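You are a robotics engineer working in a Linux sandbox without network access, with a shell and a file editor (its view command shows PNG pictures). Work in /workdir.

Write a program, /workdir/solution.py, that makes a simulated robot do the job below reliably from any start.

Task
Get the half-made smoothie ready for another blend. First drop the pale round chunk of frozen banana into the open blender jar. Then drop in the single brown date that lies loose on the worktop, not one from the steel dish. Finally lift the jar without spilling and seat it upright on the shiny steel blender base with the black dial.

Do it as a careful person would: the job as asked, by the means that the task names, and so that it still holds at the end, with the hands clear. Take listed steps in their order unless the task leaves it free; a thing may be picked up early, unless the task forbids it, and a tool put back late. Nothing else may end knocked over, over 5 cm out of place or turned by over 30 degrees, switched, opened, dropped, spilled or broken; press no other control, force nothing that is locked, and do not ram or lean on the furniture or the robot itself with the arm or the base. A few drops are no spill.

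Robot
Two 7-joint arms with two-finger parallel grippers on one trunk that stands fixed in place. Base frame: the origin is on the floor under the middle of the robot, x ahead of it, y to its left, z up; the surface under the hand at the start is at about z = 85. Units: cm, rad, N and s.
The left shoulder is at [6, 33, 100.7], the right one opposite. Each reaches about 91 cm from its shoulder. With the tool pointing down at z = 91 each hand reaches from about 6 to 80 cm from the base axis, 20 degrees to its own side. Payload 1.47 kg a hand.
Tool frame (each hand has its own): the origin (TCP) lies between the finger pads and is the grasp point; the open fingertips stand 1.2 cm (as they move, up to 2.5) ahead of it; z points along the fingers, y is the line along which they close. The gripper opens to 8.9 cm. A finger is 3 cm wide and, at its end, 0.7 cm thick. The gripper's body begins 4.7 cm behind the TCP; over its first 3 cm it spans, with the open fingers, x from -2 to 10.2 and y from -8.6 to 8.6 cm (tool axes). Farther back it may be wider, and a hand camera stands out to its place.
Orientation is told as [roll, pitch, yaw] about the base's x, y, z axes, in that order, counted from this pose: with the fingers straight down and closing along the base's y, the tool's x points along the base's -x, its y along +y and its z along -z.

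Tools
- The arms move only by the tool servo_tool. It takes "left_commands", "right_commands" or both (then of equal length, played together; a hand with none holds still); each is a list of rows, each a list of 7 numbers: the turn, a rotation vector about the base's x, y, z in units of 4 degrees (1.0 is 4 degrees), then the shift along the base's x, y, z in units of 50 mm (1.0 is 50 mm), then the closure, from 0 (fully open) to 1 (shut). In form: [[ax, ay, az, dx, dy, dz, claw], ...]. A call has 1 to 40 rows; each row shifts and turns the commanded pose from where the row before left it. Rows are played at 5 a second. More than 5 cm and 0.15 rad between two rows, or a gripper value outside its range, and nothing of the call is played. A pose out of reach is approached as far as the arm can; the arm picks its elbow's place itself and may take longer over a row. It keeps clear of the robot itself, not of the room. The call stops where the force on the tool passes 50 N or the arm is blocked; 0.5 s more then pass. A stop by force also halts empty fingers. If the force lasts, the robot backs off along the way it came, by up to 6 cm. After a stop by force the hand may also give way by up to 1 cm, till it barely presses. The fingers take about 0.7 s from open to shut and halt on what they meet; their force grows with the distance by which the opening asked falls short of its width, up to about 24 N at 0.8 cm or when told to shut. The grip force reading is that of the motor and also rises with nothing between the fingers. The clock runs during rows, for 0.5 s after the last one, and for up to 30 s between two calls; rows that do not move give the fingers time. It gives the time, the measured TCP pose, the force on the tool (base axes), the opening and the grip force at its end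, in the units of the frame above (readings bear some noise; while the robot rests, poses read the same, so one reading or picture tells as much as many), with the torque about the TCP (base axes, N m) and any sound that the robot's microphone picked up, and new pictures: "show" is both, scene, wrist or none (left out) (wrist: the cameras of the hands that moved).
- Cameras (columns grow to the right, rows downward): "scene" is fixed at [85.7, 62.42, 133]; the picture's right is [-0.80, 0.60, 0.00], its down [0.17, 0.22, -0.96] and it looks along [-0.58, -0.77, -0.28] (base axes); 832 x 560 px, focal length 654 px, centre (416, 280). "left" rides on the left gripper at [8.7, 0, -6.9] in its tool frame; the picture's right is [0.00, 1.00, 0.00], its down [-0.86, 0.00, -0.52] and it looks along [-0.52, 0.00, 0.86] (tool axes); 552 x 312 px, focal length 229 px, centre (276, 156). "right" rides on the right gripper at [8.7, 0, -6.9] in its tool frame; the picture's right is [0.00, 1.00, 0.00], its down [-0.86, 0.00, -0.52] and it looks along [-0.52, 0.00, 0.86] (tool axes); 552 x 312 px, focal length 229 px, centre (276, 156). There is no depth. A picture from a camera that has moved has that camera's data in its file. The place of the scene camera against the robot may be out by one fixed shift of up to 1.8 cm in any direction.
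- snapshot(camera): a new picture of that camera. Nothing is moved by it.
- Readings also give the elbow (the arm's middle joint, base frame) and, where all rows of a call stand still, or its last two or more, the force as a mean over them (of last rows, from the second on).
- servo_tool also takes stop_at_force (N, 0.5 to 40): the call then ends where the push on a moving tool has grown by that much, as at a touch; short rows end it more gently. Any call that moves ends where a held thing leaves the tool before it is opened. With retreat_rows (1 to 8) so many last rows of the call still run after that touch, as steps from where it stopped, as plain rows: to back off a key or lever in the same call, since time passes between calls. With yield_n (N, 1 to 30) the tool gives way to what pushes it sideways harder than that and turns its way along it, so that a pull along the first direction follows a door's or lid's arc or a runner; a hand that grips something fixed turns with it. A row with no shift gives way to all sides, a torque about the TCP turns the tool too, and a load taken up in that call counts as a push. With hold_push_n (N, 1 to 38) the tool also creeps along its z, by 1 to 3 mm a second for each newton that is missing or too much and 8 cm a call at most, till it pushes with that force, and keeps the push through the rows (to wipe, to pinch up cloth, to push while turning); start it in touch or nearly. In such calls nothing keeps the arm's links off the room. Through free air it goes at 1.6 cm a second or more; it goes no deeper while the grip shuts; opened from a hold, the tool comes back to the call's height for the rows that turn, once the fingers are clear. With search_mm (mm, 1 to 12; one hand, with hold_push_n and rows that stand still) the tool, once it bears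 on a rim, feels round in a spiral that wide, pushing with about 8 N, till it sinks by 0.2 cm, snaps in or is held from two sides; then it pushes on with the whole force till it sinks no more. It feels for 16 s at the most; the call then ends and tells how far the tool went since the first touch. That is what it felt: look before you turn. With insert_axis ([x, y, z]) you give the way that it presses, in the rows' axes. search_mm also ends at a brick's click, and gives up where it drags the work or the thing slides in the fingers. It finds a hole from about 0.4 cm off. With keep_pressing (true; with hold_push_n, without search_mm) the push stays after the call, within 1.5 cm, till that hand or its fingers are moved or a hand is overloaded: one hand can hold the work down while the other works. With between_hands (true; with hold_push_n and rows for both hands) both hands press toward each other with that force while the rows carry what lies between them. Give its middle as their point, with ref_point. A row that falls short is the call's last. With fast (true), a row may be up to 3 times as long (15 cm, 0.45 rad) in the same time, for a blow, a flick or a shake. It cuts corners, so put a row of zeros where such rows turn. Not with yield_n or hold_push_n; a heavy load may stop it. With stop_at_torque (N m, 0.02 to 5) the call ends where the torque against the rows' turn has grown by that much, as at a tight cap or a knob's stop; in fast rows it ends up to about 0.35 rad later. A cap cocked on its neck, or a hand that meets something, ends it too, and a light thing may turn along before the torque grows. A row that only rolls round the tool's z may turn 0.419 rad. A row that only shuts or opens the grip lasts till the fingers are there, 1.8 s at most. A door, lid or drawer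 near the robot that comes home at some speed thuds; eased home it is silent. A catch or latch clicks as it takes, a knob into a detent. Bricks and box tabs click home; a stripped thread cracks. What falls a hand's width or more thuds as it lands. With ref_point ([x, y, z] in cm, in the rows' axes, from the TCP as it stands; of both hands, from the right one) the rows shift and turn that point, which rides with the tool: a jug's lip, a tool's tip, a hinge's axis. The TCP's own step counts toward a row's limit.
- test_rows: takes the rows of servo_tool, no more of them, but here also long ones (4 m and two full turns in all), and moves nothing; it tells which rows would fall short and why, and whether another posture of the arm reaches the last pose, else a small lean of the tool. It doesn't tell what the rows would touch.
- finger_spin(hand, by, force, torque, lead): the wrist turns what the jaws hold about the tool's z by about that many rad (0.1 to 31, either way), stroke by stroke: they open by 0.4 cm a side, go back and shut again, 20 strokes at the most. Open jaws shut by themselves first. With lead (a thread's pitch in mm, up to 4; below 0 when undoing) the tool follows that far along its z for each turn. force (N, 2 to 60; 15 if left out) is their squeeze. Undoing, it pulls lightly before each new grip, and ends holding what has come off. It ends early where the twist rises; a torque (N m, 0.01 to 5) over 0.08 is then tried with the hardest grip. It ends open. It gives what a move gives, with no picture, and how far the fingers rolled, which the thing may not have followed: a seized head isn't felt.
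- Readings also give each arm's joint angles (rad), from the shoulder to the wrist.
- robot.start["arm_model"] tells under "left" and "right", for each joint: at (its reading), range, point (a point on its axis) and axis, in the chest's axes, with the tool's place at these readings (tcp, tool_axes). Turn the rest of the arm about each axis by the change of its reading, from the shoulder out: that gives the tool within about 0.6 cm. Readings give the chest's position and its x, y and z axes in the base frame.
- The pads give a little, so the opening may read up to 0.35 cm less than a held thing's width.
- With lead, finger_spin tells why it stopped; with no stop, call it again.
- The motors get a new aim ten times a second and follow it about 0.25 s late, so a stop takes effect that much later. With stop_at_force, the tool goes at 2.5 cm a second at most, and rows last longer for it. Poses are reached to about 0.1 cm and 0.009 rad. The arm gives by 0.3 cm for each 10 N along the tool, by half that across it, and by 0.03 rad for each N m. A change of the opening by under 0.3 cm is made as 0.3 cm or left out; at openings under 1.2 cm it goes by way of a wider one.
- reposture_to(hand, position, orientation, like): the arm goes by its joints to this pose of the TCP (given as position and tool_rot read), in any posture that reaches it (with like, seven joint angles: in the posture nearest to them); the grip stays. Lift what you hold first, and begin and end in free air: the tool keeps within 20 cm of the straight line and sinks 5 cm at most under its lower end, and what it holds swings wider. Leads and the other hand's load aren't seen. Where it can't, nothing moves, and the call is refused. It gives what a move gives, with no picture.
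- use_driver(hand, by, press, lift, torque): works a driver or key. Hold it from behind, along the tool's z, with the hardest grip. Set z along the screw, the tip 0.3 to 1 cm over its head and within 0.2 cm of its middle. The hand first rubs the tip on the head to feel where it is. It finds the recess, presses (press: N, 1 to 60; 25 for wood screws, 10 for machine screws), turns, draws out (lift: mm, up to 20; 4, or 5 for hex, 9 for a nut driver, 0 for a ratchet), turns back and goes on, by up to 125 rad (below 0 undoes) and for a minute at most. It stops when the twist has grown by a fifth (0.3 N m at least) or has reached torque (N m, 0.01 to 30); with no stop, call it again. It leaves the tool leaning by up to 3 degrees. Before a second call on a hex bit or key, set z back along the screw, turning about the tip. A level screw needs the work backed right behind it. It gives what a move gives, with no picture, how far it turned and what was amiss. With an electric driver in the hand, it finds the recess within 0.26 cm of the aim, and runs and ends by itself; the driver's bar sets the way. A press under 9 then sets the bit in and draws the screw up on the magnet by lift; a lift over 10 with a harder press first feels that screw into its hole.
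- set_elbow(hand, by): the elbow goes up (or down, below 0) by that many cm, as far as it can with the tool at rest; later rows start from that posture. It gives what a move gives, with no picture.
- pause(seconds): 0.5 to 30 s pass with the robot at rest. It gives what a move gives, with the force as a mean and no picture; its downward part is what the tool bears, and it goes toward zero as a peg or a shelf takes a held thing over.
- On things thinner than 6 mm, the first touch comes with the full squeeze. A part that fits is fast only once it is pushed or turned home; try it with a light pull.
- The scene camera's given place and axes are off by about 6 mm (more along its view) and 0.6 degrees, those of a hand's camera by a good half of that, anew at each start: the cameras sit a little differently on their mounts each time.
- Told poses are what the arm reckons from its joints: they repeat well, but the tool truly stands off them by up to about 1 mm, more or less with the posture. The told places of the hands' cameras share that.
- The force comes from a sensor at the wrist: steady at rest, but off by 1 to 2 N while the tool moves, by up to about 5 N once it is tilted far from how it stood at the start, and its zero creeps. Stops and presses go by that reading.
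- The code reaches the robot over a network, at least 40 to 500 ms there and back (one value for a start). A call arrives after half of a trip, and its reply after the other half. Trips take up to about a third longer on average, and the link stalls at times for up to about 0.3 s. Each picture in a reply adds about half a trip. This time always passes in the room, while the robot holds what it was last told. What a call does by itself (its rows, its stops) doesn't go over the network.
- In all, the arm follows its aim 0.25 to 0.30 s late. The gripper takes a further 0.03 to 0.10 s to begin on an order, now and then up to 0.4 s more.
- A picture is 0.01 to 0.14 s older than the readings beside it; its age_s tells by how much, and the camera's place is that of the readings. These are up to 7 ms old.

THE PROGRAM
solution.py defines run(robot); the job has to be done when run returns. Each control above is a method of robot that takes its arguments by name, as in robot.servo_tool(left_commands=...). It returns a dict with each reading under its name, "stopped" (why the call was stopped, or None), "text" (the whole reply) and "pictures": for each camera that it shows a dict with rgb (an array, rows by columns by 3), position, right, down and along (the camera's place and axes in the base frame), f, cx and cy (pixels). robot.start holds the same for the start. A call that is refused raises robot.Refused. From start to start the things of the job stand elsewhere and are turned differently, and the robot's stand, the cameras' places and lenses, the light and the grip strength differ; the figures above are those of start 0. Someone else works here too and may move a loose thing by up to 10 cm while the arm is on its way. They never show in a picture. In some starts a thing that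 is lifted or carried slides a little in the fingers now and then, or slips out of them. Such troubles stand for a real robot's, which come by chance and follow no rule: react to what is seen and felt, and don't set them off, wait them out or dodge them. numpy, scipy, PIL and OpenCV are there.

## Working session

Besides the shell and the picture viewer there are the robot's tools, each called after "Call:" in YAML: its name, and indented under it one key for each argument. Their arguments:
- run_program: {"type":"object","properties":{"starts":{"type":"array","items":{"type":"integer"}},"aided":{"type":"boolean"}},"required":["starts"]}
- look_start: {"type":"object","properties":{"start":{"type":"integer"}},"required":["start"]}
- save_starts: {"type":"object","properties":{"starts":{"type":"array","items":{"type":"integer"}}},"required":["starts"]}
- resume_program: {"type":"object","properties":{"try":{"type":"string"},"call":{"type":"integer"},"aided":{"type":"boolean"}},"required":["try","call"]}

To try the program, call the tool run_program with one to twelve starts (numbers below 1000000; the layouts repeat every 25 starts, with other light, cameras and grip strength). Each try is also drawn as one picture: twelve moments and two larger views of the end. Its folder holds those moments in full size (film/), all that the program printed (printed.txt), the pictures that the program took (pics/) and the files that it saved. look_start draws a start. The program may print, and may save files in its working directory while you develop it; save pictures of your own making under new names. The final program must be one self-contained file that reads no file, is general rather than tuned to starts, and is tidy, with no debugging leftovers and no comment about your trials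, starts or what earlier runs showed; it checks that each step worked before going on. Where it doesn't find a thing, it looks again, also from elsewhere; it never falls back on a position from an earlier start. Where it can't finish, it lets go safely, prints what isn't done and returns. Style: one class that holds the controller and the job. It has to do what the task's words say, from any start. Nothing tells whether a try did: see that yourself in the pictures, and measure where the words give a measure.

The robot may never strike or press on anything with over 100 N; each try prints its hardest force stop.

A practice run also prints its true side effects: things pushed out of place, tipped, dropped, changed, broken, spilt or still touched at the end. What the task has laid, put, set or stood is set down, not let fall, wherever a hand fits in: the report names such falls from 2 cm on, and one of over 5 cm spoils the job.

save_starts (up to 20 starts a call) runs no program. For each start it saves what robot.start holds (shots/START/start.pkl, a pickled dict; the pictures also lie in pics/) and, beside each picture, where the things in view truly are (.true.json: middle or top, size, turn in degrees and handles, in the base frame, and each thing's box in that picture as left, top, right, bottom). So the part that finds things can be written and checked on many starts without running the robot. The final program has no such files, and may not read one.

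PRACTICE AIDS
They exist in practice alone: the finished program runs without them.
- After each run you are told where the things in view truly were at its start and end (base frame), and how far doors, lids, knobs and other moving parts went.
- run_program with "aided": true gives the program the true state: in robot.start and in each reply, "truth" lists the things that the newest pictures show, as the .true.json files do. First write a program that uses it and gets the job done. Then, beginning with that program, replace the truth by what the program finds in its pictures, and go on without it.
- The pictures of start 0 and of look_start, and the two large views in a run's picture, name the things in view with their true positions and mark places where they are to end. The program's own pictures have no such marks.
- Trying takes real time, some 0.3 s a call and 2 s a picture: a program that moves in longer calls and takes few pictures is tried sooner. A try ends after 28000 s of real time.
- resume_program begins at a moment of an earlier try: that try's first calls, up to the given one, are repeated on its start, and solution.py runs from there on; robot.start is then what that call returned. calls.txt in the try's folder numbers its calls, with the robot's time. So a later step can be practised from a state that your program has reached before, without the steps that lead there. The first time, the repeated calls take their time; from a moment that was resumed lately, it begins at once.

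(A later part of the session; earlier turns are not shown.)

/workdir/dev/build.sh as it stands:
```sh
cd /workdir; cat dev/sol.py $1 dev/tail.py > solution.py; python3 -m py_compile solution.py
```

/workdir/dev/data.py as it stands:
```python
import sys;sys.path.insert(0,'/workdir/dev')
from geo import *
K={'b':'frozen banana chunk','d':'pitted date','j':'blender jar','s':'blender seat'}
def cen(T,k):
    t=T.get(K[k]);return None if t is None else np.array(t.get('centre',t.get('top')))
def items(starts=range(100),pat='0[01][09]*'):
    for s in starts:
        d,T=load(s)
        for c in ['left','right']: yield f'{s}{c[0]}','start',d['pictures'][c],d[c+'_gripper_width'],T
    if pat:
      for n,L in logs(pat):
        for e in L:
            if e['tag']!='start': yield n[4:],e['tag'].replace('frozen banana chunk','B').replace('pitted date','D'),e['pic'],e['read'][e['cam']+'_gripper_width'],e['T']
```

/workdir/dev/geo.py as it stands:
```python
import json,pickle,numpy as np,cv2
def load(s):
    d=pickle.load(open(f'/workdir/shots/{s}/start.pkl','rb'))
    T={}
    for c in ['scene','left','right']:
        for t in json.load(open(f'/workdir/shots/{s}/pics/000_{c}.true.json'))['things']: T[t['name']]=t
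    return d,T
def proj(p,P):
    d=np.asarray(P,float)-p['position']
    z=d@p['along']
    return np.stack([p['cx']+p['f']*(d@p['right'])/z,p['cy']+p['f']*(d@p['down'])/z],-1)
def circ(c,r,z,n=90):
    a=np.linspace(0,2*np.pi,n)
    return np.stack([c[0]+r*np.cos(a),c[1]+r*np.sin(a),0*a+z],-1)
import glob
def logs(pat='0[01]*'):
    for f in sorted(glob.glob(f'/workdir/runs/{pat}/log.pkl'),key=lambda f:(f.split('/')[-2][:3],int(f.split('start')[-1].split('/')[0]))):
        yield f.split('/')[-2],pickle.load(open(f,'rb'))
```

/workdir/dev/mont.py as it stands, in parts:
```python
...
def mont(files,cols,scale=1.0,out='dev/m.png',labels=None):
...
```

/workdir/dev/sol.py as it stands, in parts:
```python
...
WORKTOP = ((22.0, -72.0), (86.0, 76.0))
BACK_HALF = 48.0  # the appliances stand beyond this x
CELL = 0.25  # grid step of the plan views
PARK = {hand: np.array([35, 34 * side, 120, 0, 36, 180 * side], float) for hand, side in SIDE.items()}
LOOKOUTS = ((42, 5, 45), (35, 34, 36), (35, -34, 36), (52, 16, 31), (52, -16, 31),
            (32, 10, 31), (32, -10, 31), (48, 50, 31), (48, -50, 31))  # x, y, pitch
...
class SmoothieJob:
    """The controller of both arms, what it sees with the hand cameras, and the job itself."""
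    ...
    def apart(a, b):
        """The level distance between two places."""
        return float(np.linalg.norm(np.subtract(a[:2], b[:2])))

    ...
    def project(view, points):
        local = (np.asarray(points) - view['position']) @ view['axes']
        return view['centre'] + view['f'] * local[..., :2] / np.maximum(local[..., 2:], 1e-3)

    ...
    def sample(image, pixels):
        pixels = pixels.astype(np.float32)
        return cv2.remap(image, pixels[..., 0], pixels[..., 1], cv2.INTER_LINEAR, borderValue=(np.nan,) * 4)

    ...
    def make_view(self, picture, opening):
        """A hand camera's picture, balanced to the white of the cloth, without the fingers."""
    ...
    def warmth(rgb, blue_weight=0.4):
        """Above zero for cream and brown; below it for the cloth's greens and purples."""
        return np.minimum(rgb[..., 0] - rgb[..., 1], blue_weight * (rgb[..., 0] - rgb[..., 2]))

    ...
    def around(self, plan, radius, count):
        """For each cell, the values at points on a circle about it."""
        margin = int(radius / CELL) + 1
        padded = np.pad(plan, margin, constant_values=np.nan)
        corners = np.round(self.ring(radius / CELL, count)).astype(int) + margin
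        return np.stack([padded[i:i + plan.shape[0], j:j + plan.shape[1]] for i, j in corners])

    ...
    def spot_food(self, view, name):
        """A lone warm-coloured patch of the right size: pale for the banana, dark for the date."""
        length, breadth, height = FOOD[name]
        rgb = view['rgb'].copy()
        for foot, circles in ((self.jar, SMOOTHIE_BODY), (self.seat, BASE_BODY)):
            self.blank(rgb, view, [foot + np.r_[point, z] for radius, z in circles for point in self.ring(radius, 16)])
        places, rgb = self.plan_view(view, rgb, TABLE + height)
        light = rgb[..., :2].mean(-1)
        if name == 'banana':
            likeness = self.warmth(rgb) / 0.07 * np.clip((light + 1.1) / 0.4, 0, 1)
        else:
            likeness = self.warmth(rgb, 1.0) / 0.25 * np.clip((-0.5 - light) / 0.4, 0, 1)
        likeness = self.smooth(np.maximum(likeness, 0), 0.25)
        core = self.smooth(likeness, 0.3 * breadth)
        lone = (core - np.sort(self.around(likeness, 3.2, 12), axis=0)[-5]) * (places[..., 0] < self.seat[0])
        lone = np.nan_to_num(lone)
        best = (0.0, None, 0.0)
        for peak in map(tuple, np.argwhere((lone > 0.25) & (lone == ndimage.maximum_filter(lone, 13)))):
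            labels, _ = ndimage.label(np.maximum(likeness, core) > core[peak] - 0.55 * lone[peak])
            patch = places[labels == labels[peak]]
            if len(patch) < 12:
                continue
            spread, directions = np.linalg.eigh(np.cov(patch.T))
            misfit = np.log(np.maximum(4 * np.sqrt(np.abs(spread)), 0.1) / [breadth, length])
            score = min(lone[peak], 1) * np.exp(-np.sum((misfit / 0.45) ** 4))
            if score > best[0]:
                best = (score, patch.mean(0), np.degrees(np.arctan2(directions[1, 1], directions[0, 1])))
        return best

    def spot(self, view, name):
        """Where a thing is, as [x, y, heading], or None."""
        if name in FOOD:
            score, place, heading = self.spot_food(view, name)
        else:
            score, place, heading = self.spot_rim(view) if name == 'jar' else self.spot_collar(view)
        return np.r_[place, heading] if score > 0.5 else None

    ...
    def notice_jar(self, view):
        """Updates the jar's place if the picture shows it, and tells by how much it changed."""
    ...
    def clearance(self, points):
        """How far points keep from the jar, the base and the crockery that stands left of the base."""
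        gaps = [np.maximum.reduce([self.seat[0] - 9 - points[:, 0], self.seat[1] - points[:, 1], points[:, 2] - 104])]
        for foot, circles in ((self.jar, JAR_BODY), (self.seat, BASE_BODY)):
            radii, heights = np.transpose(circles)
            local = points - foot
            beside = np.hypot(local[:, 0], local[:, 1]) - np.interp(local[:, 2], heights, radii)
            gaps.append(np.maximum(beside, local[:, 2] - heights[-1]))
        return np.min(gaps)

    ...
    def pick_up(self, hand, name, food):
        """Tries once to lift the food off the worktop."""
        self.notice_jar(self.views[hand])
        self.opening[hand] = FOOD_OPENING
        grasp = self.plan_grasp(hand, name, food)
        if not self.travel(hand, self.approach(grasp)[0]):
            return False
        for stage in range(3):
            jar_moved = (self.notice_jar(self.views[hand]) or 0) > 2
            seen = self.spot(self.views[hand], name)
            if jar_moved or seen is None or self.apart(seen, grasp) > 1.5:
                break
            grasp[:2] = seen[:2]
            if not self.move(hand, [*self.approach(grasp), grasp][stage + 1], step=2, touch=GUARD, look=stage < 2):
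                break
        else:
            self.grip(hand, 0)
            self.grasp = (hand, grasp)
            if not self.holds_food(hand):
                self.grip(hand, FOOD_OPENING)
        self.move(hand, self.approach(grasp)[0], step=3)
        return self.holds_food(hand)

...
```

Call:
run_program:
  starts: [19,21,22,23,24,125]
  aided: true

```text
start 19: the program ran to its end; ended at 182 s after 71 calls; force stops 0; side effects: chunk on the floor; picture: runs/016_start19/film.png
truly, at the start (base frame, cm): frozen banana chunk middle [41.5, 31.9, 86.2], turned 45.0 degrees; blender jar middle [43.7, 12.1, 94.4], turned 55.0 degrees; pitted date middle [43.8, -27.7, 85.8], turned -158.0 degrees; blender seat top [68.8, 6.9, 97.4], turned -90.0 degrees; blender speed dial middle [61.7, 2.1, 89.0], turned to 0.0 degrees (shut 0.0, open 100.0); blender drive coupling middle [68.8, 6.9, 96.8], turned to 0.0 degrees (shut 0.0, open 360.0)
truly, at the end (base frame, cm): blender jar middle [68.8, 7.0, 106.8], turned 58.0 degrees; plastic milk jug middle [66.1, 35.5, 92.5], turned 120.0 degrees; tall glass middle [64.0, 48.0, 91.8], turned -90.0 degrees
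truly, parts that move: blender speed dial turns from 0 (shut) to 100 (open) degrees: 0 at the start, 0 to 0 on the way, 0 at the end; blender drive coupling turns from 0 (shut) to 360 (open) degrees: 0 at the start, 0 to 0 on the way, -0 at the end; food processor dial turns from 0 (shut) to 60 (open) degrees: 0 at the start, 0 to 0 on the way, 0 at the end; pulse button slides from 0 (shut) to 3 (open) mm: -0 at the start, -0 to -0 on the way, -0 at the end; left cupboard door turns from 0 (shut) to 108 (open) degrees: 0 at the start, 0 to 0 on the way, 0 at the end; microwave door turns from 0 (shut) to 100 (open) degrees: 0 at the start, 0 to 0 on the way, 0 at the end; kitchen scale tare button slides from 0 (shut) to 2 (open) mm: -0 at the start, -0 to -0 on the way, -0 at the end; microwave power dial turns from 0 (shut) to 180 (open) degrees: 180 at the start, 180 to 180 on the way, 180 at the end
drop offset [-0.47  1.1   0.  ]
Done: the banana and the date are in the jar, and the jar is seated on its base.
t 181.5 {'find': '4/5', 'pick_up': '2/2', 'release_in_jar': '1/2', 'pinch_jar': '1/1', 'bring_jar_over_seat': '1/1', 'lower': '0/1', 'measure_held': '6/6'}

start 21: the program ran to its end; ended at 187 s after 67 calls; force stops 0; side effects: chunk on the floor; picture: runs/016_start21/film.png
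truly, at the start (base frame, cm): frozen banana chunk middle [57.7, 40.3, 86.2], turned 147.0 degrees; blender jar middle [53.3, -12.7, 94.4], turned -120.0 degrees; pitted date middle [52.5, -50.6, 85.8], turned -7.0 degrees; blender seat top [73.8, 6.9, 97.4], turned -90.0 degrees
truly, at the end (base frame, cm): frozen banana chunk middle [15.5, 34.6, 1.5], turned -97.0 degrees; blender jar middle [73.8, 7.0, 106.8], turned -112.0 degrees; blender seat top [73.8, 6.9, 97.4], turned -90.0 degrees
truly, parts that move: blender drive coupling turns from 0 (shut) to 360 (open) degrees: 0 at the start, 0 to 0 on the way, 0 at the end; blender speed dial turns from 0 (shut) to 100 (open) degrees: 0 at the start, 0 to 0 on the way, 0 at the end; food processor dial turns from 0 (shut) to 60 (open) degrees: 0 at the start, 0 to 0 on the way, 0 at the end; kitchen scale tare button slides from 0 (shut) to 2 (open) mm: -0 at the start, -0 to -0 on the way, -0 at the end; microwave power dial turns from 0 (shut) to 180 (open) degrees: 180 at the start, 180 to 180 on the way, 180 at the end; microwave timer dial turns from 0 (shut) to 300 (open) degrees: 0 at the start, 0 to 0 on the way, 0 at the end; microwave door turns from 0 (shut) to 100 (open) degrees: 0 at the start, 0 to 0 on the way, 0 at the end
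drop offset [-0.5   0.07  0.  ]
Done: the banana and the date are in the jar, and the jar is seated on its base.
t 186.7 {'find': '4/5', 'pick_up': '2/2', 'release_in_jar': '1/2', 'pinch_jar': '1/1', 'bring_jar_over_seat': '1/1', 'lower': '0/1', 'measure_held': '5/5'}

start 22: the program ran to its end; ended at 168 s after 68 calls; force stops 0; side effects: none; picture: runs/016_start22/film.png
truly, at the start (base frame, cm): frozen banana chunk middle [41.9, 38.1, 86.2], turned 107.0 degrees; blender jar middle [49.8, 8.2, 94.4], turned 146.0 degrees; pitted date middle [45.4, -13.4, 85.8], turned -101.0 degrees; blender seat top [68.8, 6.9, 97.4], turned -90.0 degrees; blender speed dial middle [61.7, 2.1, 89.0], turned to 0.0 degrees (shut 0.0, open 100.0); blender drive coupling middle [68.8, 6.9, 96.8], turned to 0.0 degrees (shut 0.0, open 360.0)
truly, at the end (base frame, cm): frozen banana chunk middle [43.6, 34.4, 85.9], turned -33.0 degrees; blender jar middle [68.7, 6.9, 106.8], turned 140.0 degrees; blender seat top [68.7, 7.0, 97.4], turned -90.0 degrees; plastic milk jug middle [66.1, 35.5, 92.5], turned 120.0 degrees; tall glass middle [64.0, 48.0, 91.8], turned -90.0 degrees
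truly, parts that move: blender speed dial turns from 0 (shut) to 100 (open) degrees: 0 at the start, 0 to 0 on the way, 0 at the end; blender drive coupling turns from 0 (shut) to 360 (open) degrees: 0 at the start, 0 to 0 on the way, -0 at the end; food processor dial turns from 0 (shut) to 60 (open) degrees: 0 at the start, 0 to 0 on the way, 0 at the end; pulse button slides from 0 (shut) to 3 (open) mm: -0 at the start, -0 to -0 on the way, -0 at the end; top drawer slides from 0 (shut) to 475 (open) mm: 0 at the start, 0 to 0 on the way, 0 at the end; second drawer slides from 0 (shut) to 475 (open) mm: 0 at the start, 0 to 0 on the way, 0 at the end; microwave door turns from 0 (shut) to 100 (open) degrees: 0 at the start, 0 to 0 on the way, 0 at the end
drop offset [0.03 0.3  0.  ]
Done: the banana and the date are in the jar, and the jar is seated on its base.
t 168.4 {'find': '4/5', 'pick_up': '2/2', 'release_in_jar': '1/2', 'pinch_jar': '1/1', 'bring_jar_over_seat': '1/1', 'lower': '0/1', 'measure_held': '7/7'}

start 23: the program ran to its end; ended at 213 s after 76 calls; force stops 0; side effects: none; picture: runs/016_start23/film.png
truly, at the start (base frame, cm): frozen banana chunk middle [52.4, 33.7, 86.2], turned 1.0 degrees; blender jar middle [40.5, 15.3, 94.4], turned -30.0 degrees; pitted date middle [50.5, -21.6, 85.8], turned 142.0 degrees; blender seat top [68.8, 6.9, 97.4], turned -90.0 degrees; blender speed dial middle [61.7, 2.1, 89.0], turned to 0.0 degrees (shut 0.0, open 100.0); blender drive coupling middle [68.8, 6.9, 96.8], turned to 0.0 degrees (shut 0.0, open 360.0)
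truly, at the end (base frame, cm): frozen banana chunk middle [49.9, 25.0, 86.5], turned 142.0 degrees; blender jar middle [68.8, 6.8, 106.8], turned -36.0 degrees; blender seat top [68.8, 6.9, 97.4], turned -90.0 degrees; plastic milk jug middle [66.1, 35.5, 92.5], turned 120.0 degrees; tall glass middle [64.0, 48.0, 91.8], turned -90.0 degrees
truly, parts that move: blender speed dial turns from 0 (shut) to 100 (open) degrees: 0 at the start, 0 to 0 on the way, 0 at the end; blender drive coupling turns from 0 (shut) to 360 (open) degrees: 0 at the start, 0 to 0 on the way, 0 at the end; food processor dial turns from 0 (shut) to 60 (open) degrees: 0 at the start, 0 to 0 on the way, 0 at the end; microwave door turns from 0 (shut) to 100 (open) degrees: 0 at the start, 0 to 0 on the way, 0 at the end; kitchen scale tare button slides from 0 (shut) to 2 (open) mm: -0 at the start, -0 to -0 on the way, -0 at the end; microwave power dial turns from 0 (shut) to 180 (open) degrees: 180 at the start, 180 to 180 on the way, 180 at the end; microwave timer dial turns from 0 (shut) to 300 (open) degrees: 0 at the start, 0 to 0 on the way, 0 at the end
drop offset [-0.3   0.02  0.  ]
Done: the banana and the date are in the jar, and the jar is seated on its base.
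t 212.4 {'find': '4/5', 'pick_up': '2/2', 'release_in_jar': '1/2', 'pinch_jar': '2/2', 'bring_jar_over_seat': '1/2', 'lower': '0/1', 'measure_held': '7/8'}

start 24: the program ran to its end; ended at 190 s after 68 calls; force stops 0; side effects: none; picture: runs/016_start24/film.png
truly, at the start (base frame, cm): frozen banana chunk middle [52.7, 47.9, 86.2], turned 13.0 degrees; blender jar middle [43.9, -5.4, 94.4], turned 34.0 degrees; pitted date middle [58.6, -32.8, 85.8], turned 159.0 degrees; blender seat top [73.8, 6.9, 97.4], turned -90.0 degrees
truly, at the end (base frame, cm): frozen banana chunk middle [73.3, 40.9, 86.5], turned 36.0 degrees; blender jar middle [73.8, 6.7, 106.8], turned 36.0 degrees
truly, parts that move: blender drive coupling turns from 0 (shut) to 360 (open) degrees: 0 at the start, 0 to 0 on the way, -0 at the end; blender speed dial turns from 0 (shut) to 100 (open) degrees: 0 at the start, 0 to 0 on the way, 0 at the end; pulse button slides from 0 (shut) to 3 (open) mm: -0 at the start, -0 to -0 on the way, -0 at the end; microwave door turns from 0 (shut) to 100 (open) degrees: 0 at the start, 0 to 0 on the way, 0 at the end; microwave timer dial turns from 0 (shut) to 300 (open) degrees: 0 at the start, 0 to 0 on the way, 0 at the end; right cupboard door turns from 0 (shut) to 108 (open) degrees: 0 at the start, 0 to 0 on the way, 0 at the end; food processor dial turns from 0 (shut) to 60 (open) degrees: 0 at the start, 0 to 0 on the way, 0 at the end
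drop offset [-0.68  0.42  0.  ]
Done: the banana and the date are in the jar, and the jar is seated on its base.
t 190.1 {'find': '4/5', 'pick_up': '2/2', 'release_in_jar': '1/2', 'pinch_jar': '1/1', 'bring_jar_over_seat': '1/1', 'lower': '0/1', 'measure_held': '8/8'}

start 125: the program ran to its end; ended at 179 s after 51 calls; force stops 0; side effects: none; picture: runs/016_start125/film.png
truly, at the start (base frame, cm): frozen banana chunk middle [34.3, 20.9, 86.2], turned 88.0 degrees; blender jar middle [47.2, 12.4, 94.4], turned 128.0 degrees; pitted date middle [51.4, -16.6, 85.8], turned -65.0 degrees; blender seat top [68.8, 11.9, 97.4], turned -90.0 degrees
truly, at the end (base frame, cm): frozen banana chunk middle [34.3, 20.9, 86.2], turned 88.0 degrees; blender jar middle [47.2, 12.4, 94.4], turned 128.0 degrees; pitted date middle [51.4, -16.6, 85.8], turned -65.0 degrees; blender seat top [68.8, 11.9, 97.4], turned -90.0 degrees; plastic milk jug middle [66.1, 40.5, 92.5], turned 120.0 degrees
truly, parts that move: blender drive coupling turns from 0 (shut) to 360 (open) degrees: 0 at the start, 0 to 0 on the way, 0 at the end; blender speed dial turns from 0 (shut) to 100 (open) degrees: 0 at the start, 0 to 0 on the way, 0 at the end; food processor dial turns from 0 (shut) to 60 (open) degrees: 0 at the start, 0 to 0 on the way, 0 at the end; pulse button slides from 0 (shut) to 3 (open) mm: -0 at the start, -0 to -0 on the way, -0 at the end
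Not done: dropping the banana into the jar, dropping the date into the jar, seating the jar on the base (the banana does not stay in the fingers).
t 178.7 {'find': '10/10', 'pick_up': '0/8', 'release_in_jar': '0/0', 'pinch_jar': '0/0', 'bring_jar_over_seat': '0/0', 'lower': '0/0', 'measure_held': '0/0'}
```

```bash
cd /workdir; cut -c1-200 runs/016_start125/log.txt | sed -n 14,50p; python3 dev/stat.py '016*'
```

```text
   [24.6] #5 l [ 52.03  16.03 121.08   0.11  31.   180.38] F [0.6, -0.3, 0.4] w 8.88 0.1   
   < spot_collar (0.90,[67.71 11.82],0.00) 
   [27.5] #6 l [ 63.92  13.19 114.11  -0.11  31.11 161.23] F [0.6, 0.1, 0.6] w 8.88 0.0   
   < spot_collar (1.00,[67.89 11.83],0.00) 
  < find [67.89 11.83  0.  ] 
  [30.2] #7 l [ 63.91  11.94 114.41   0.11  31.11 180.09] F [0.5, -0.1, 0.5] w 8.88 0.0   
  < spot_collar (1.00,[67.9  11.57],0.00) 
  < fit_seat [67.88 11.58 97.7 ] ([0.94], 1)
 < locate_seat None [67.88 11.58 97.4 ]
 > find (jar,left)
  < spot_rim (0.18,[67.8 34. ],0.00) 
  < spot_rim (0.11,[45.61  6.44],0.00) 
  [33.7] #8 l [ 42.01   5.01 121.1   -0.11  45.03 179.79] F [0.8, -0.2, 0.7] w 8.88 0.1   
  < spot_rim (0.89,[46.28 12.08],0.00) 
  [36.1] #9 l [ 42.77  13.93 114.01   0.17  30.88 152.41] F [0.4, 0.2, 0.6] w 8.88 0.2   
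  < spot_rim (0.96,[46.44 12.42],0.00) 
 < find [46.44 12.42  0.  ] 
 > drop_in (banana)
  > find (banana)
   < spot_food (1.00,[33.15 20.97],108.11) 
   [38.2] #10 l [ 29.5   22.64 113.99   0.29  31.11 156.3 ] F [0.6, -0.3, 0.4] w 8.88 0.2   
   < spot_food (1.00,[33.33 20.93],-146.80) 
  < find [  33.33   20.93 -146.8 ] 
  > pick_up (left,banana,[  33.33   20.93 -146.8 ])
   < spot_rim (0.50,[46.38 12.43],0.00) 
   < in_reach True 
   < plan_grasp [ 33.33  20.93  87.75   0.     0.   -23.83] 
   [45.3] #11 l [ 33.26  21.04 109.98   0.    -0.11 -23.61] F [-0.2, -0.1, -0.3] w 6.01 0.1   
   < spot_rim (0.59,[48.85 12.1 ],0.00) 
   < spot_food (1.00,[35.05 20.84],-166.56) 
   [46.8] #12 l [ 33.27  21.06 109.99   0.    -0.17 -23.72] F [0.0, 0.0, -0.2] w 6.01 0.0   
  < pick_up False 
  [49.0] #13 l [ 33.27  21.06 109.99   0.    -0.17 -23.72] F [0.1, 0.1, -0.2] w 6.01 0.1   
  > find (banana)
   < spot_food (1.00,[35.05 20.82],-148.73) 
   [55.6] #14 l [  31.39   22.42  114.02    0.4    31.11 -202.04] F [0.3, 0.1, 0.2] w 6.01 0.0   
   < spot_food (1.00,[33.3 20.9],-153.44) 
016_start19 
016_start21 B moved 1.8@release_in_jar
016_start22 slide 0.4/2deg z102 t7 bring
016_start23 LOST@bring_jar_over_seat; unseen(w0.0)@bring
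016_start24 
016_start125 
```

```bash
cd /workdir; for s in 19 21 22 23 24; do echo == $s; grep -o " B\[[^]]*\] t[0-9]*" runs/016_start$s/log.txt | paste -sd' '; awk '/< release_in_jar False/{f=1} /< find/{if(f)exit} f' runs/016_start$s/log.txt | grep -o "spot_food ([0-9.]*\|#[0-9]*" | paste -sd' ' | sed 's/spot_food (//g'; done; cat dev/show.py dev/mont.py
```

```text
== 19
 B[41.5, 31.9, 86.2] t0  B[41.5, 31.8, 108.4] t0  B[42.4, 31.7, 108.5] t35  B[13.8, 33.6, 4.3] t80  B[-72.4, 41.3, 1.6] t81
#15 0.00 0.10 #16 0.00 #17 0.26 #18 0.03 #19 0.15 #20 #21 0.00 #22 #23 0.12 #24 #25 0.00 #26 #27 0.53 #28 0.39 #29 #30 0.00
== 21
 B[57.7, 40.3, 86.2] t0  B[52.0, 38.7, 108.1] t0  B[52.6, 38.9, 108.3] t20  B[14.6, 33.1, 1.6] t82  B[15.5, 34.6, 1.5] t83
#13 0.00 0.00 #14 0.01 #15 0.00 #16 0.00 #17 0.00 #18 #19 0.00 #20 #21 0.00 #22 #23 0.40 #24 #25 0.00 #26 #27 0.52 #28 #29 0.00
== 22
 B[41.9, 38.1, 86.2] t0  B[41.8, 38.4, 86.2] t0  B[41.8, 38.4, 108.4] t0  B[41.4, 38.3, 108.7] t20  B[43.6, 34.4, 85.9] t171
#14 0.01 0.00 #15 0.46 #16 0.39 #17 0.00 #18 0.03 #19 #20 0.00 #21 #22 0.41 #23 #24 0.51 #25 #26 0.36 #27 0.00 #28 #29 0.07
== 23
 B[52.4, 33.7, 86.2] t0  B[46.9, 31.5, 108.2] t1  B[45.9, 31.1, 108.3] t35  B[45.3, 20.4, 86.5] t97
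#13 0.00 0.00 #14 0.29 #15 0.61 #16 0.00 #17 #18 0.00 #19 0.75 #20 0.01 #21 #22 0.25 #23 #24 0.32 #25 #26 0.00 #27 #28 0.59 #29 0.35 #30 #31 0.21
== 24
 B[52.7, 47.9, 86.2] t0  B[52.8, 47.8, 108.5] t2  B[73.3, 40.9, 86.5] t82
#13 0.00 0.00 #14 0.27 #15 0.55 #16 0.42 #17 #18 0.17 #19 0.00 #20 #21 0.00 #22 #23 0.23 #24 #25 0.00 #26 #27 0.45 #28 #29 0.00
from data import *
from mont import mont
import sol
J=sol.SmoothieJob.__new__(sol.SmoothieJob)
def show(cases,cols=3,scale=1.1,out='m1.png',pat='0[01][09]*'):
    ims=[];lab=[]
    st=sorted({int(c[0][:-1]) for c in cases if c[1]=='start'})
    for n,tag,pic,w,T in items(st,pat):
        for c in cases:
            if c[:2]==(n,tag):
                im=pic['rgb'][...,::-1].copy()
                for P in c[2:]: cv2.circle(im,tuple(proj(pic,P).astype(int)),18,(0,0,255),1)
                ims.append(im);lab.append(n+' '+tag)
    mont(ims,cols,scale,out,lab)
if __name__=='__main__':
    show([('start13','B z97'),('start5','B z91'),('start14','B z91'),('23l','start',(44,6,87.3)),('56l','start',(53,-44,87.3)),('31l','start',(42,-8,87.3)),('14l','start'),('64l','start'),('start5','D z91',(32,-29,85.9)),('start7','D survey',(28,-16,85.9)),('2r','start',(72,52,98.3)),('21r','start',(60,42,98.3))])
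import sys,cv2,numpy as np
def mont(files,cols,scale=1.0,out='dev/m.png',labels=None):
    ims=[]
    for i,f in enumerate(files):
        im=cv2.imread(f) if isinstance(f,str) else f
        im=cv2.resize(im,None,fx=scale,fy=scale,interpolation=cv2.INTER_AREA if scale<1 else cv2.INTER_CUBIC)
        if labels: cv2.putText(im,str(labels[i]),(4,16),0,0.55,(0,0,255),2)
        ims.append(im)
    h=max(i.shape[0] for i in ims);w=max(i.shape[1] for i in ims)
    rows=(len(ims)+cols-1)//cols
    M=np.zeros((rows*h,cols*w,3),np.uint8)
    for k,im in enumerate(ims):
        M[k//cols*h:k//cols*h+im.shape[0],k%cols*w:k%cols*w+im.shape[1]]=im
    cv2.imwrite(out,M)
if __name__=='__main__':
    mont(sys.argv[4:],int(sys.argv[2]),float(sys.argv[3]),sys.argv[1],[f.replace('/pics','')[-22:] for f in sys.argv[4:]])
```

```bash
cd /workdir; awk '/> bring_jar/{f=1} f' runs/016_start23/log.txt | cut -c1-220 | head -8; cd dev; cat > crop.py <<'E'
from data import *
from mont import mont
import sys
# crop.py run key idx...
ims=[];lab=[]
for spec in sys.argv[1:]:
    run,k,*idx=spec.split(':')
    for n,L in logs(run):
        for i in map(int,idx):
            e=L[i];c=cen(e['T'],k);p=proj(e['pic'],c).astype(int)
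            im=cv2.copyMakeBorder(e['pic']['rgb'][...,::-1],40,40,40,40,cv2.BORDER_CONSTANT);p=np.clip(p,0,[551,311])
            ims.append(im[p[1]:p[1]+80,p[0]:p[0]+80].copy());lab.append(f'{n[9:]} {i} t{e["T"][K[k]].get("tilt")}')
mont(ims,6,3.2,'m1.png',lab)
E
python3 crop.py 016_start22:b:10:15:16:22:24:26 016_start23:b:14:15:16:19:20:28:29 016_start24:b:15:16:27
```

```text
  > bring_jar_over_seat ()
   [167.5] #46 l [ 40.01  21.7  104.82   9.91  29.22 184.79] F [0.6, -0.3, -7.1] w 0.66 27.7  J[40.4, 15.5, 97.2] t1 y-32.0  
   < measure_held True foot [40.27 16.14 88.01] tilt [-0.16 -1.06] rim_t [ 0.91  6.35 -1.08] ax_t [ 27.82  10.15 -49.05]
   [169.4] #47 l [ 40.1   21.79 111.75  11.    28.88 185.31] F [0.1, -0.1, 0.5] w 0.0 21.2  J[40.2, 18.3, 94.4] t0 y-32.0 stopped in row 4 (left hand): the held thing left the tool; the commanded pose is now the measured
   < measure_held False 
  < bring_jar_over_seat False 
  [171.3] #48 l [ 35.12  23.28 120.41  11.12  28.99 185.42] F [0.0, 0.0, 1.2] w 0.0 21.1   
  > locate_seat ()
```

View /workdir/dev/m1.png

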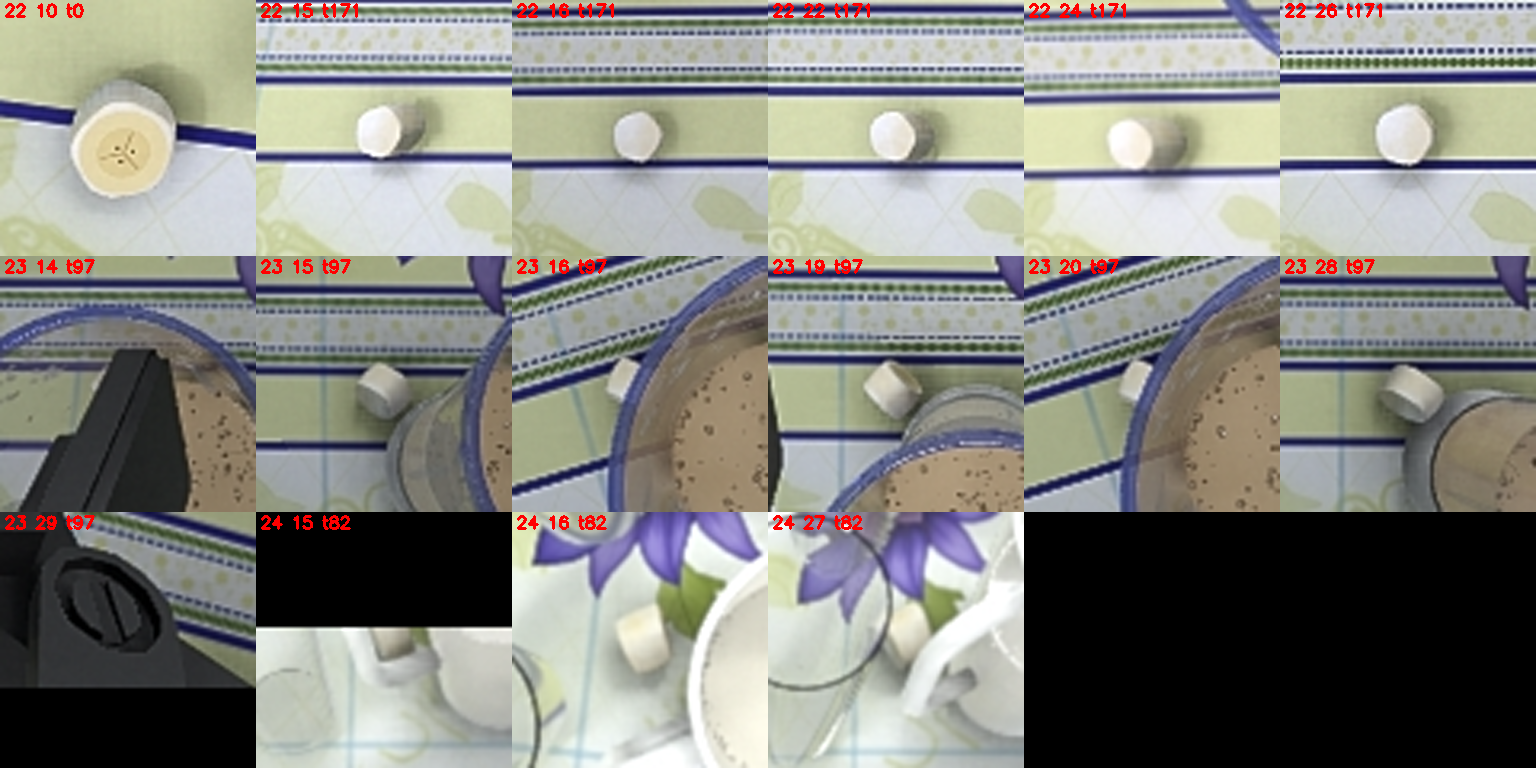

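```bash
cd /workdir; grep -h -o "\['.*" runs/01[456]*/log.txt | sort | uniq -c | sort -rn | head -5 | cut -c1-250; cat dev/ev7.py; cat dev/ev4.py | head -30; awk '/> lower/{f=1} f' runs/016_start19/log.txt | cut -c1-200 | head -12; for s in 21 22 23 24; do grep "< fit_jar" runs/016_start$s/log.txt | tail -1; done
```

```text
      3 ['heard: thud']
      2 ['heard: thud, thud']
from data import *
import sol,collections,sys
np.set_printoptions(precision=2,suppress=True,linewidth=170)
J=sol.SmoothieJob.__new__(sol.SmoothieJob)
k=sys.argv[1];R=[]
for n,L in logs(sys.argv[2]):
    for i,e in enumerate(L):
        T=e['T'];p,j,s=cen(T,k),cen(T,'j'),cen(T,'s')
        if p is None or j is None or s is None or j[2]>95 or (k in 'bd' and p[2]>87): continue
        if k=='s' and 'find' not in e['tag'] and 'locate' not in e['tag'] and e['tag']: continue
        v=J.make_view(e['pic'],e['read'][e['cam']+'_gripper_width']);J.jar=np.r_[j[:2],85];J.seat=s
        sc,q,hd=J.spot_rim(v) if k=='j' else J.spot_collar(v) if k=='s' else J.spot_food(v,{'b':'banana','d':'date'}[k])
        px=proj(e['pic'],p+[0,0,{'j':9.4,'s':1.4}.get(k,0)]);m={'j':60,'s':40}.get(k,20)
        R.append((sc,99 if q is None else np.linalg.norm(q-p[:2]),m<px[0]<552-m and m<px[1]<200,n,i,q))
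good=[r for r in R if r[1]<2.5];bad=[r for r in R if r[1]>=2.5]
print(k,'n',len(R),'right',len(good),np.percentile([r[0] for r in good],[0,5,25,50]),'err',np.percentile([r[1] for r in good if r[0]>.5],[50,95,100]))
print(' missed in view',[(r[3],r[4],round(float(r[0]),2)) for r in R if r[2] and (r[1]>=2.5 or r[0]<0.6)][:14])
print(' false',[(r[3],r[4],round(float(r[0]),2),r[5].round().tolist()) for r in sorted(bad,key=lambda r:-r[0])[:5] if r[5] is not None])
from data import *
import sol,collections,types,sys,time
np.set_printoptions(precision=2,suppress=True,linewidth=170)
J=sol.SmoothieJob.__new__(sol.SmoothieJob)
which=sys.argv[1]
R=collections.defaultdict(list)
TAGS={'b':['start','B survey','B z110','B z97','B z91','park'],'d':['start','D survey','D z110','D z97','D z91','park'],'j':['start','B overjar','B injar','D overjar','D injar','jar hover','jar pre','B park','B survey','B z97','D z97','park'],'s':['start','seat top','park','B survey','D survey']}
for n,tag,pic,w,T in items():
    for k in which:
        if tag not in TAGS[k] or (k in 'bd' and tag=='start' and n[-1]!='lr'[k=='d']):continue
        p,j,s=cen(T,k),cen(T,'j'),cen(T,'s')
        if p is None or j is None or s is None: continue
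        v=J.make_view(pic,w);J.jar=np.r_[j[:2],85];J.seat=s
        sc,q,hd=J.spot_rim(v) if k=='j' else J.spot_collar(v) if k=='s' else J.spot_food(v,{'b':'banana','d':'date'}[k])
        e=99 if q is None else np.linalg.norm(q-p[:2])
        R[k,tag].append((sc,e,abs((hd-T[K[k]]['yaw'])%180-90) if k=='d' else 0,n,q))
for key,r in R.items():
    A=np.array([x[:3] for x in r]);ok=A[:,1]<2.5
    print(key,len(r),'right',ok.sum(),end=' ')
    if ok.any():print('score',np.percentile(A[ok,0],[0,5,25,50]),'err',np.percentile(A[ok,1],[50,95,100]),'head',np.percentile(A[ok,2],[50,100]) if key[0]=='d' else '',end=' ')
    print('low',[x[3] for x in r if x[1]<2.5 and x[0]<0.6][:5],'wrong',[(x[3],round(float(x[0]),2),x[4].round().tolist()) for x in sorted(r,key=lambda x:-x[0]) if x[1]>=2.5 and x[4] is not None][:2])
   > lower (96.70)
    [171.3] # l [ 68.11  14.19 115.87  11.69  29.34 185.53] F [0.0, 0.3, -6.6] w 0.68 28.1  J[68.3, 7.7, 108.6] t1 y55.0  
    [173.1] # l [ 68.11  14.17 115.97  11.69  29.22 185.59] F [0.1, -0.2, 0.6] w 1.37 0.4  J[68.3, 7.5, 108.1] t1 y56.0  
    [174.3] # l [ 68.13  14.17 120.92  11.69  29.22 185.48] F [0.1, 0.2, 0.0] w 1.37 0.0  J[68.0, 7.2, 107.1] t4 y54.0  
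    [176.9] # l [ 68.1   14.17 120.84  11.69  29.22 185.48] F [0.1, 0.2, 0.3] w 0.0 22.4  J[68.8, 7.0, 106.8] t0 y58.0  
   < lower False 
  < set_jar_in_seat False 
  [178.7] #53 l [ 63.19  15.69 129.47  11.69  29.22 185.59] F [0.1, 0.1, 0.0] w 0.0 22.4   
  < fit_jar ([68.9   6.85 97.51],[ 0. -0.  1.]) ([0.92, 0.99, 0.75], 6)
 < seat_jar None 
 > clear_hands ()
  [181.5] #54 l [ 35.01  34.02 120.03   0.    36.33 179.68] F [-0.3, 0.1, 0.2] w 0.0 22.6   
  < fit_jar ([73.38  7.04 97.71],[ 0.02 -0.    1.  ]) ([0.9, 0.93, 0.87], 6)
  < fit_jar ([68.38  7.06 96.3 ],[ 0.01 -0.01  1.  ]) ([0.98, 0.98, 0.84], 6)
  < fit_jar ([68.62  7.16 97.72],[ 0.01 -0.01  1.  ]) ([0.88, 0.96, 0.92], 6)
  < fit_jar ([73.84  6.72 97.95],[ 0. -0.  1.]) ([0.97, 0.99, 0.73], 6)
```

```bash
cd /workdir/dev; cat > ev9.py <<'E'
from data import *
from mont import mont
import sol,sys
np.set_printoptions(precision=2,suppress=True,linewidth=170)
J=sol.SmoothieJob.__new__(sol.SmoothieJob)
R=[]
for n,L in [x for p in sys.argv[1:] for x in logs(p)]:
    for i,e in enumerate(L):
        T=e['T'];p,j,s=cen(T,'b'),cen(T,'j'),cen(T,'s')
        if p is None or j is None or s is None or j[2]>95 or 'release' in e['tag'] or 'seat_jar' in e['tag']: continue
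        v=J.make_view(e['pic'],e['read'][e['cam']+'_gripper_width']);J.jar=np.r_[j[:2],85];J.seat=s
        sc,q,hd=J.spot_food(v,'banana')
        if q is None: continue
        R.append((sc,np.linalg.norm(q-p[:2]) if 80<p[2]<87 else 99,T[K['b']]['tilt']>30,n,i,q,e['pic'],np.linalg.norm(q-e['pic']['position'][:2]),hd,T[K['b']]))
for f in (0,1):
    g=[r for r in R if r[1]<2.5 and r[2]==f]
    if g: print('fallen' if f else 'upright',len(g),np.percentile([r[0] for r in g],[0,10,25,50,75]),'from above',np.percentile([r[0] for r in g if r[7]<8],[0,10,25,50]),'err',np.percentile([r[1] for r in g if r[7]<8],[50,90,100]))
bad=sorted([r for r in R if r[1]>=2.5],key=lambda r:-r[0]);print('false from above',[round(float(r[0]),2) for r in bad if r[7]<8][:10])
ims=[];lab=[]
for r in bad[:12]:
    p=np.clip(proj(r[6],np.r_[r[5],87.3]).astype(int),0,[551,311]);im=cv2.copyMakeBorder(r[6]['rgb'][...,::-1],40,40,40,40,cv2.BORDER_CONSTANT)
    ims.append(im[p[1]:p[1]+80,p[0]:p[0]+80].copy());lab.append(f'{r[0]:.2f} {r[3][9:]}#{r[4]} d{r[7]:.0f}')
mont(ims,6,2.5,'m1.png',lab)
E
python3 ev9.py '01[456]*'
```

```text
upright 238 [0.13 0.98 1.   1.   1.  ] from above [0.99 1.   1.   1.  ] err [0.28 0.95 1.04]
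fallen 23 [0.16 0.26 0.29 0.42 0.56] from above [0.28 0.29 0.3  0.33] err [0.69 0.76 0.8 ]
false from above [0.4, 0.39, 0.35, 0.18, 0.04, 0.04, 0.01, 0.0, 0.0, 0.0]
```

View /workdir/dev/m1.png

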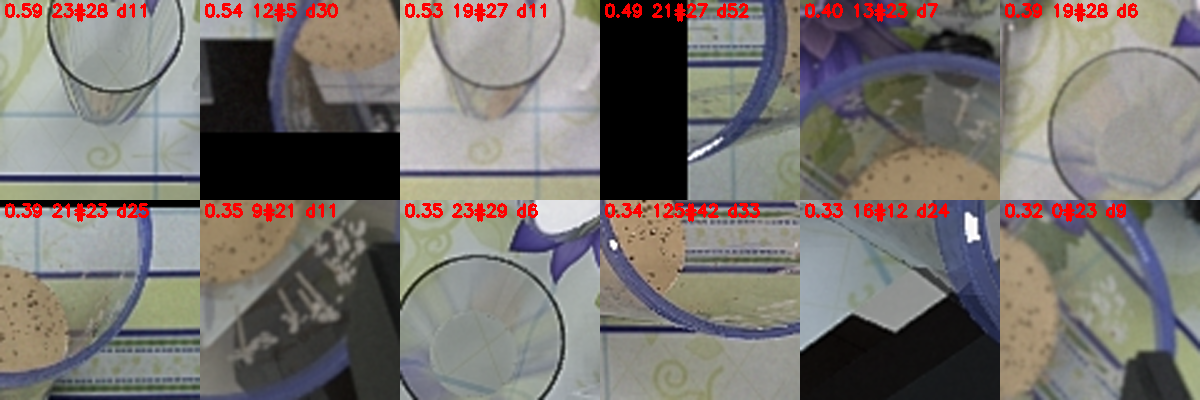

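```bash
cd /workdir/dev; cat > ev10.py <<'E'
from data import *
import sol,sys
np.set_printoptions(precision=3,suppress=True,linewidth=170)
J=sol.SmoothieJob.__new__(sol.SmoothieJob)
def col(e,P,r=0.7):
    v=J.make_view(e['pic'],e['read'][e['cam']+'_gripper_width'])
    g=np.stack(np.meshgrid(np.linspace(-r,r,7),np.linspace(-r,r,7),[0],indexing='ij'),-1).reshape(7,7,3)+P
    c=np.log(np.nanmean(J.sample(v['rgb'],J.project(v,g)),(0,1))+.04);return np.array([c[:2].mean(),c[0]-c[1],c[0]-c[2]])
for run,idx in (('016_start22',(8,10,15,16,22,24,26)),('016_start23',(15,19,28)),('016_start24',(14,16,27))):
    for n,L in logs(run):
        for i in idx:
            e=L[i];v=J.make_view(e['pic'],e['read'][e['cam']+'_gripper_width']);T=e['T'];J.jar=np.r_[cen(T,'j')[:2],85];J.seat=cen(T,'s')
            sc,q,_=J.spot_food(v,'banana');p=cen(T,'b')
            if q is None or np.linalg.norm(q-p[:2])>2.5: q=p[:2]
            print(n,i,T[K['b']]['tilt'],round(sc,2),col(e,np.r_[q,87.3]))
for run,i in (('016_start23',28),('016_start19',27),('016_start19',28),('016_start23',29),('014_start13',23),('015_start9',21),('016_start21',27)):
    for n,L in logs(run):
        e=L[i];v=J.make_view(e['pic'],e['read'][e['cam']+'_gripper_width']);T=e['T'];J.jar=np.r_[cen(T,'j')[:2],85];J.seat=cen(T,'s')
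        sc,q,_=J.spot_food(v,'banana');print('false',n,i,round(sc,2),col(e,np.r_[q,87.3]))
E
python3 ev10.py
```

```text
016_start22 8 0 1.0 [0.019 0.097 0.343]
016_start22 10 0 0.98 [0.036 0.091 0.346]
016_start22 15 171 0.46 [-0.096  0.038  0.1  ]
016_start22 16 171 0.39 [0.028 0.043 0.09 ]
016_start22 22 171 0.41 [-0.105  0.042  0.08 ]
016_start22 24 171 0.51 [-0.089  0.042  0.101]
016_start22 26 171 0.36 [0.039 0.042 0.083]
016_start23 15 97 0.61 [0.085 0.05  0.118]
016_start23 19 97 0.76 [-0.029  0.054  0.141]
016_start23 28 97 0.59 [0.063 0.051 0.13 ]
016_start24 14 82 0.27 [0.018 0.028 0.022]
016_start24 16 82 0.42 [0.023 0.035 0.076]
016_start24 27 82 0.45 [0.034 0.034 0.085]
false 016_start23 28 0.59 [-0.229  0.061  0.15 ]
false 016_start19 27 0.53 [-0.243  0.082  0.155]
false 016_start19 28 0.39 [-0.082  0.03   0.091]
false 016_start23 29 0.35 [-0.213  0.026  0.068]
false 014_start13 23 0.4 [-0.645  0.033  0.236]
false 015_start9 21 0.35 [-0.803  0.062  0.089]
false 016_start21 27 0.49 [-0.126  0.052  0.218]
```

```bash
cd /workdir/dev; python3 - <<'E'
from data import *
from mont import mont
import sol
J=sol.SmoothieJob.__new__(sol.SmoothieJob)
for n,L in logs('016_start21'):
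    ims=[];
    acc=[]
    for i in (0,1,18,20,21,22,23,24,25,26,27,29):
        e=L[i];v=J.make_view(e['pic'],e['read'][e['cam']+'_gripper_width'])
        x,y=np.mgrid[100:10:-0.15,90:-90:-0.15];P=np.stack([x,y,0*x+85],-1)
        im=J.sample(v['rgb'],J.project(v,P));d=np.linalg.norm(P-v['position'],axis=-1);d[np.isnan(im[...,0])]=1e9
        acc.append((im,d))
    k=np.argmin([a[1] for a in acc],0);im=np.take_along_axis(np.array([a[0] for a in acc]),k[None,...,None],0)[0]
    im=np.clip(np.nan_to_num(im)*200,0,255).astype(np.uint8)[...,::-1].copy()
    for X in range(20,100,10): cv2.putText(im,str(X),(2,int((100-X)/.15)),0,.4,(0,0,255),1)
    for Y in range(-80,90,20): cv2.putText(im,str(Y),(int((90-Y)/.15),595),0,.4,(0,0,255),1)
    cv2.imwrite('m1.png',im)
rel={}
for s in range(25):
    d,T=load(s);S=cen(T,'s')
    if S is None: continue
    for k,t in T.items():
        c=t.get('centre',t.get('top'))
        if c is not None: rel.setdefault(k,[]).append(np.array(c)-[*S[:2],0])
for k,v in rel.items():
    v=np.array(v)
    if 84<v[0,2]<110: print(k,len(v),v.min(0).round(1),v.max(0).round(1))
E
```

```text
frozen banana chunk 25 [-35.3   5.9  86.2] [-14.6  45.7  86.2]
blender jar 25 [-30.8 -22.1  94.4] [-14.5   8.4  94.4]
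pitted date 25 [-34.5 -57.5  85.8] [-13.5 -15.8  85.8]
blender seat 25 [ 0.   0.  97.4] [ 0.   0.  97.4]
blender drive coupling 8 [ 0.   0.  96.8] [ 0.   0.  96.8]
blender speed dial 8 [-7.1 -4.8 89. ] [-7.1 -4.8 89. ]
blender base 2 [ 0.   0.  91.9] [ 0.   0.  91.9]
```

View /workdir/dev/m1.png

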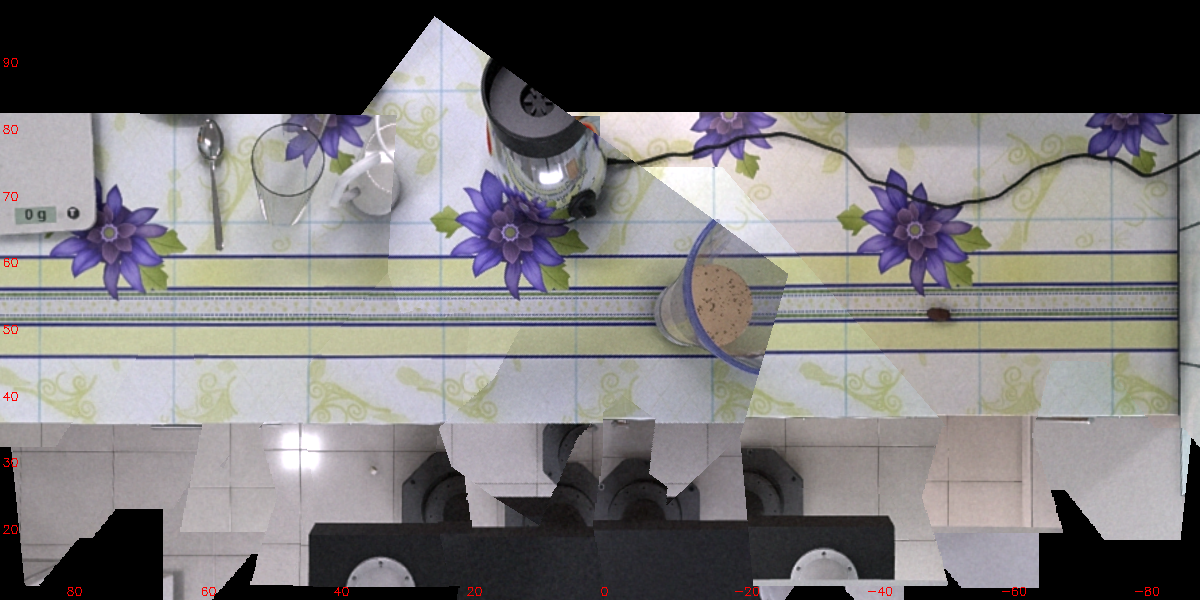

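```bash
cd /workdir; python3 - <<'E'
s=open('dev/sol.py').read()
s=s.replace('''BACK_HALF = 48.0  # the appliances stand beyond this x
''','''BACK_HALF = 48.0  # the appliances stand beyond this x
FRONT_EDGE = 38.5  # how far the worktop's edge lies before the seat
BACK_ROW = 9.0  # how far the crockery left of the base comes out before the seat
''')
s=s.replace('''            likeness = self.warmth(rgb) / 0.07 * np.clip((light + 1.1) / 0.4, 0, 1)
''','''            likeness = self.warmth(rgb) / 0.07 * np.interp(light, [-1.1, -0.6, -0.35, -0.15], [0, 1, 1, 2])
''')
s=s.replace('''        lone = (core - np.sort(self.around(likeness, 3.2, 12), axis=0)[-5]) * (places[..., 0] < self.seat[0])
        lone = np.nan_to_num(lone)
''','''        before = self.seat[0] - places[..., 0]
        free = (before < FRONT_EDGE) & (before > BACK_ROW * (places[..., 1] > self.seat[1]))
        lone = np.nan_to_num(core - np.sort(self.around(likeness, 3.2, 12), axis=0)[-5]) * free
''')
s=s.replace('''        gaps = [np.maximum.reduce([self.seat[0] - 9 - points[:, 0], self.seat[1] - points[:, 1], points[:, 2] - 104])]
''','''        x, y, z = (points - self.seat).T
        gaps = [np.maximum.reduce([-BACK_ROW - x, -y, z - 6.5])]
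''')
s=s.replace('''            jar_moved = (self.notice_jar(self.views[hand]) or 0) > 2
            seen = self.spot(self.views[hand], name)
            if jar_moved or seen is None or self.apart(seen, grasp) > 1.5:
''','''            jar_moved = (self.notice_jar(self.views[hand]) or 0) > 4
            seen = self.spot(self.views[hand], name)
            if jar_moved or seen is None or self.apart(seen, grasp) > (3.5, 2, 1.2)[stage]:
''')
open('dev/sol.py','w').write(s)
E
cd dev; python3 ev9.py '01[456]*'; python3 ev4.py b | cut -c1-260
```

```text
upright 239 [0.2  0.99 1.   1.   1.  ] from above [0.99 1.   1.   1.  ] err [0.28 0.95 1.02]
fallen 18 [0.38 0.53 0.6  0.75 0.97] from above [0.53 0.55 0.58 0.59] err [0.68 0.77 0.83]
false from above [0.38, 0.36, 0.35, 0.32, 0.32, 0.3, 0.28, 0.28, 0.26, 0.25]
('b', 'start') 100 right 99 score [0.46 0.99 1.   1.  ] err [0.4  0.93 1.73] head  low ['53l'] wrong [('78l', 0.13, [56.0, 52.0])]
('b', 'B survey') 16 right 16 score [1. 1. 1. 1.] err [0.18 0.46 0.71] head  low [] wrong []
('b', 'B z110') 16 right 16 score [1. 1. 1. 1.] err [0.23 0.54 0.63] head  low [] wrong []
('b', 'B z97') 16 right 16 score [0.99 1.   1.   1.  ] err [0.26 0.54 0.62] head  low [] wrong []
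('b', 'B z91') 16 right 15 score [0.56 0.85 0.99 1.  ] err [0.34 0.61 0.7 ] head  low ['start14'] wrong []
```

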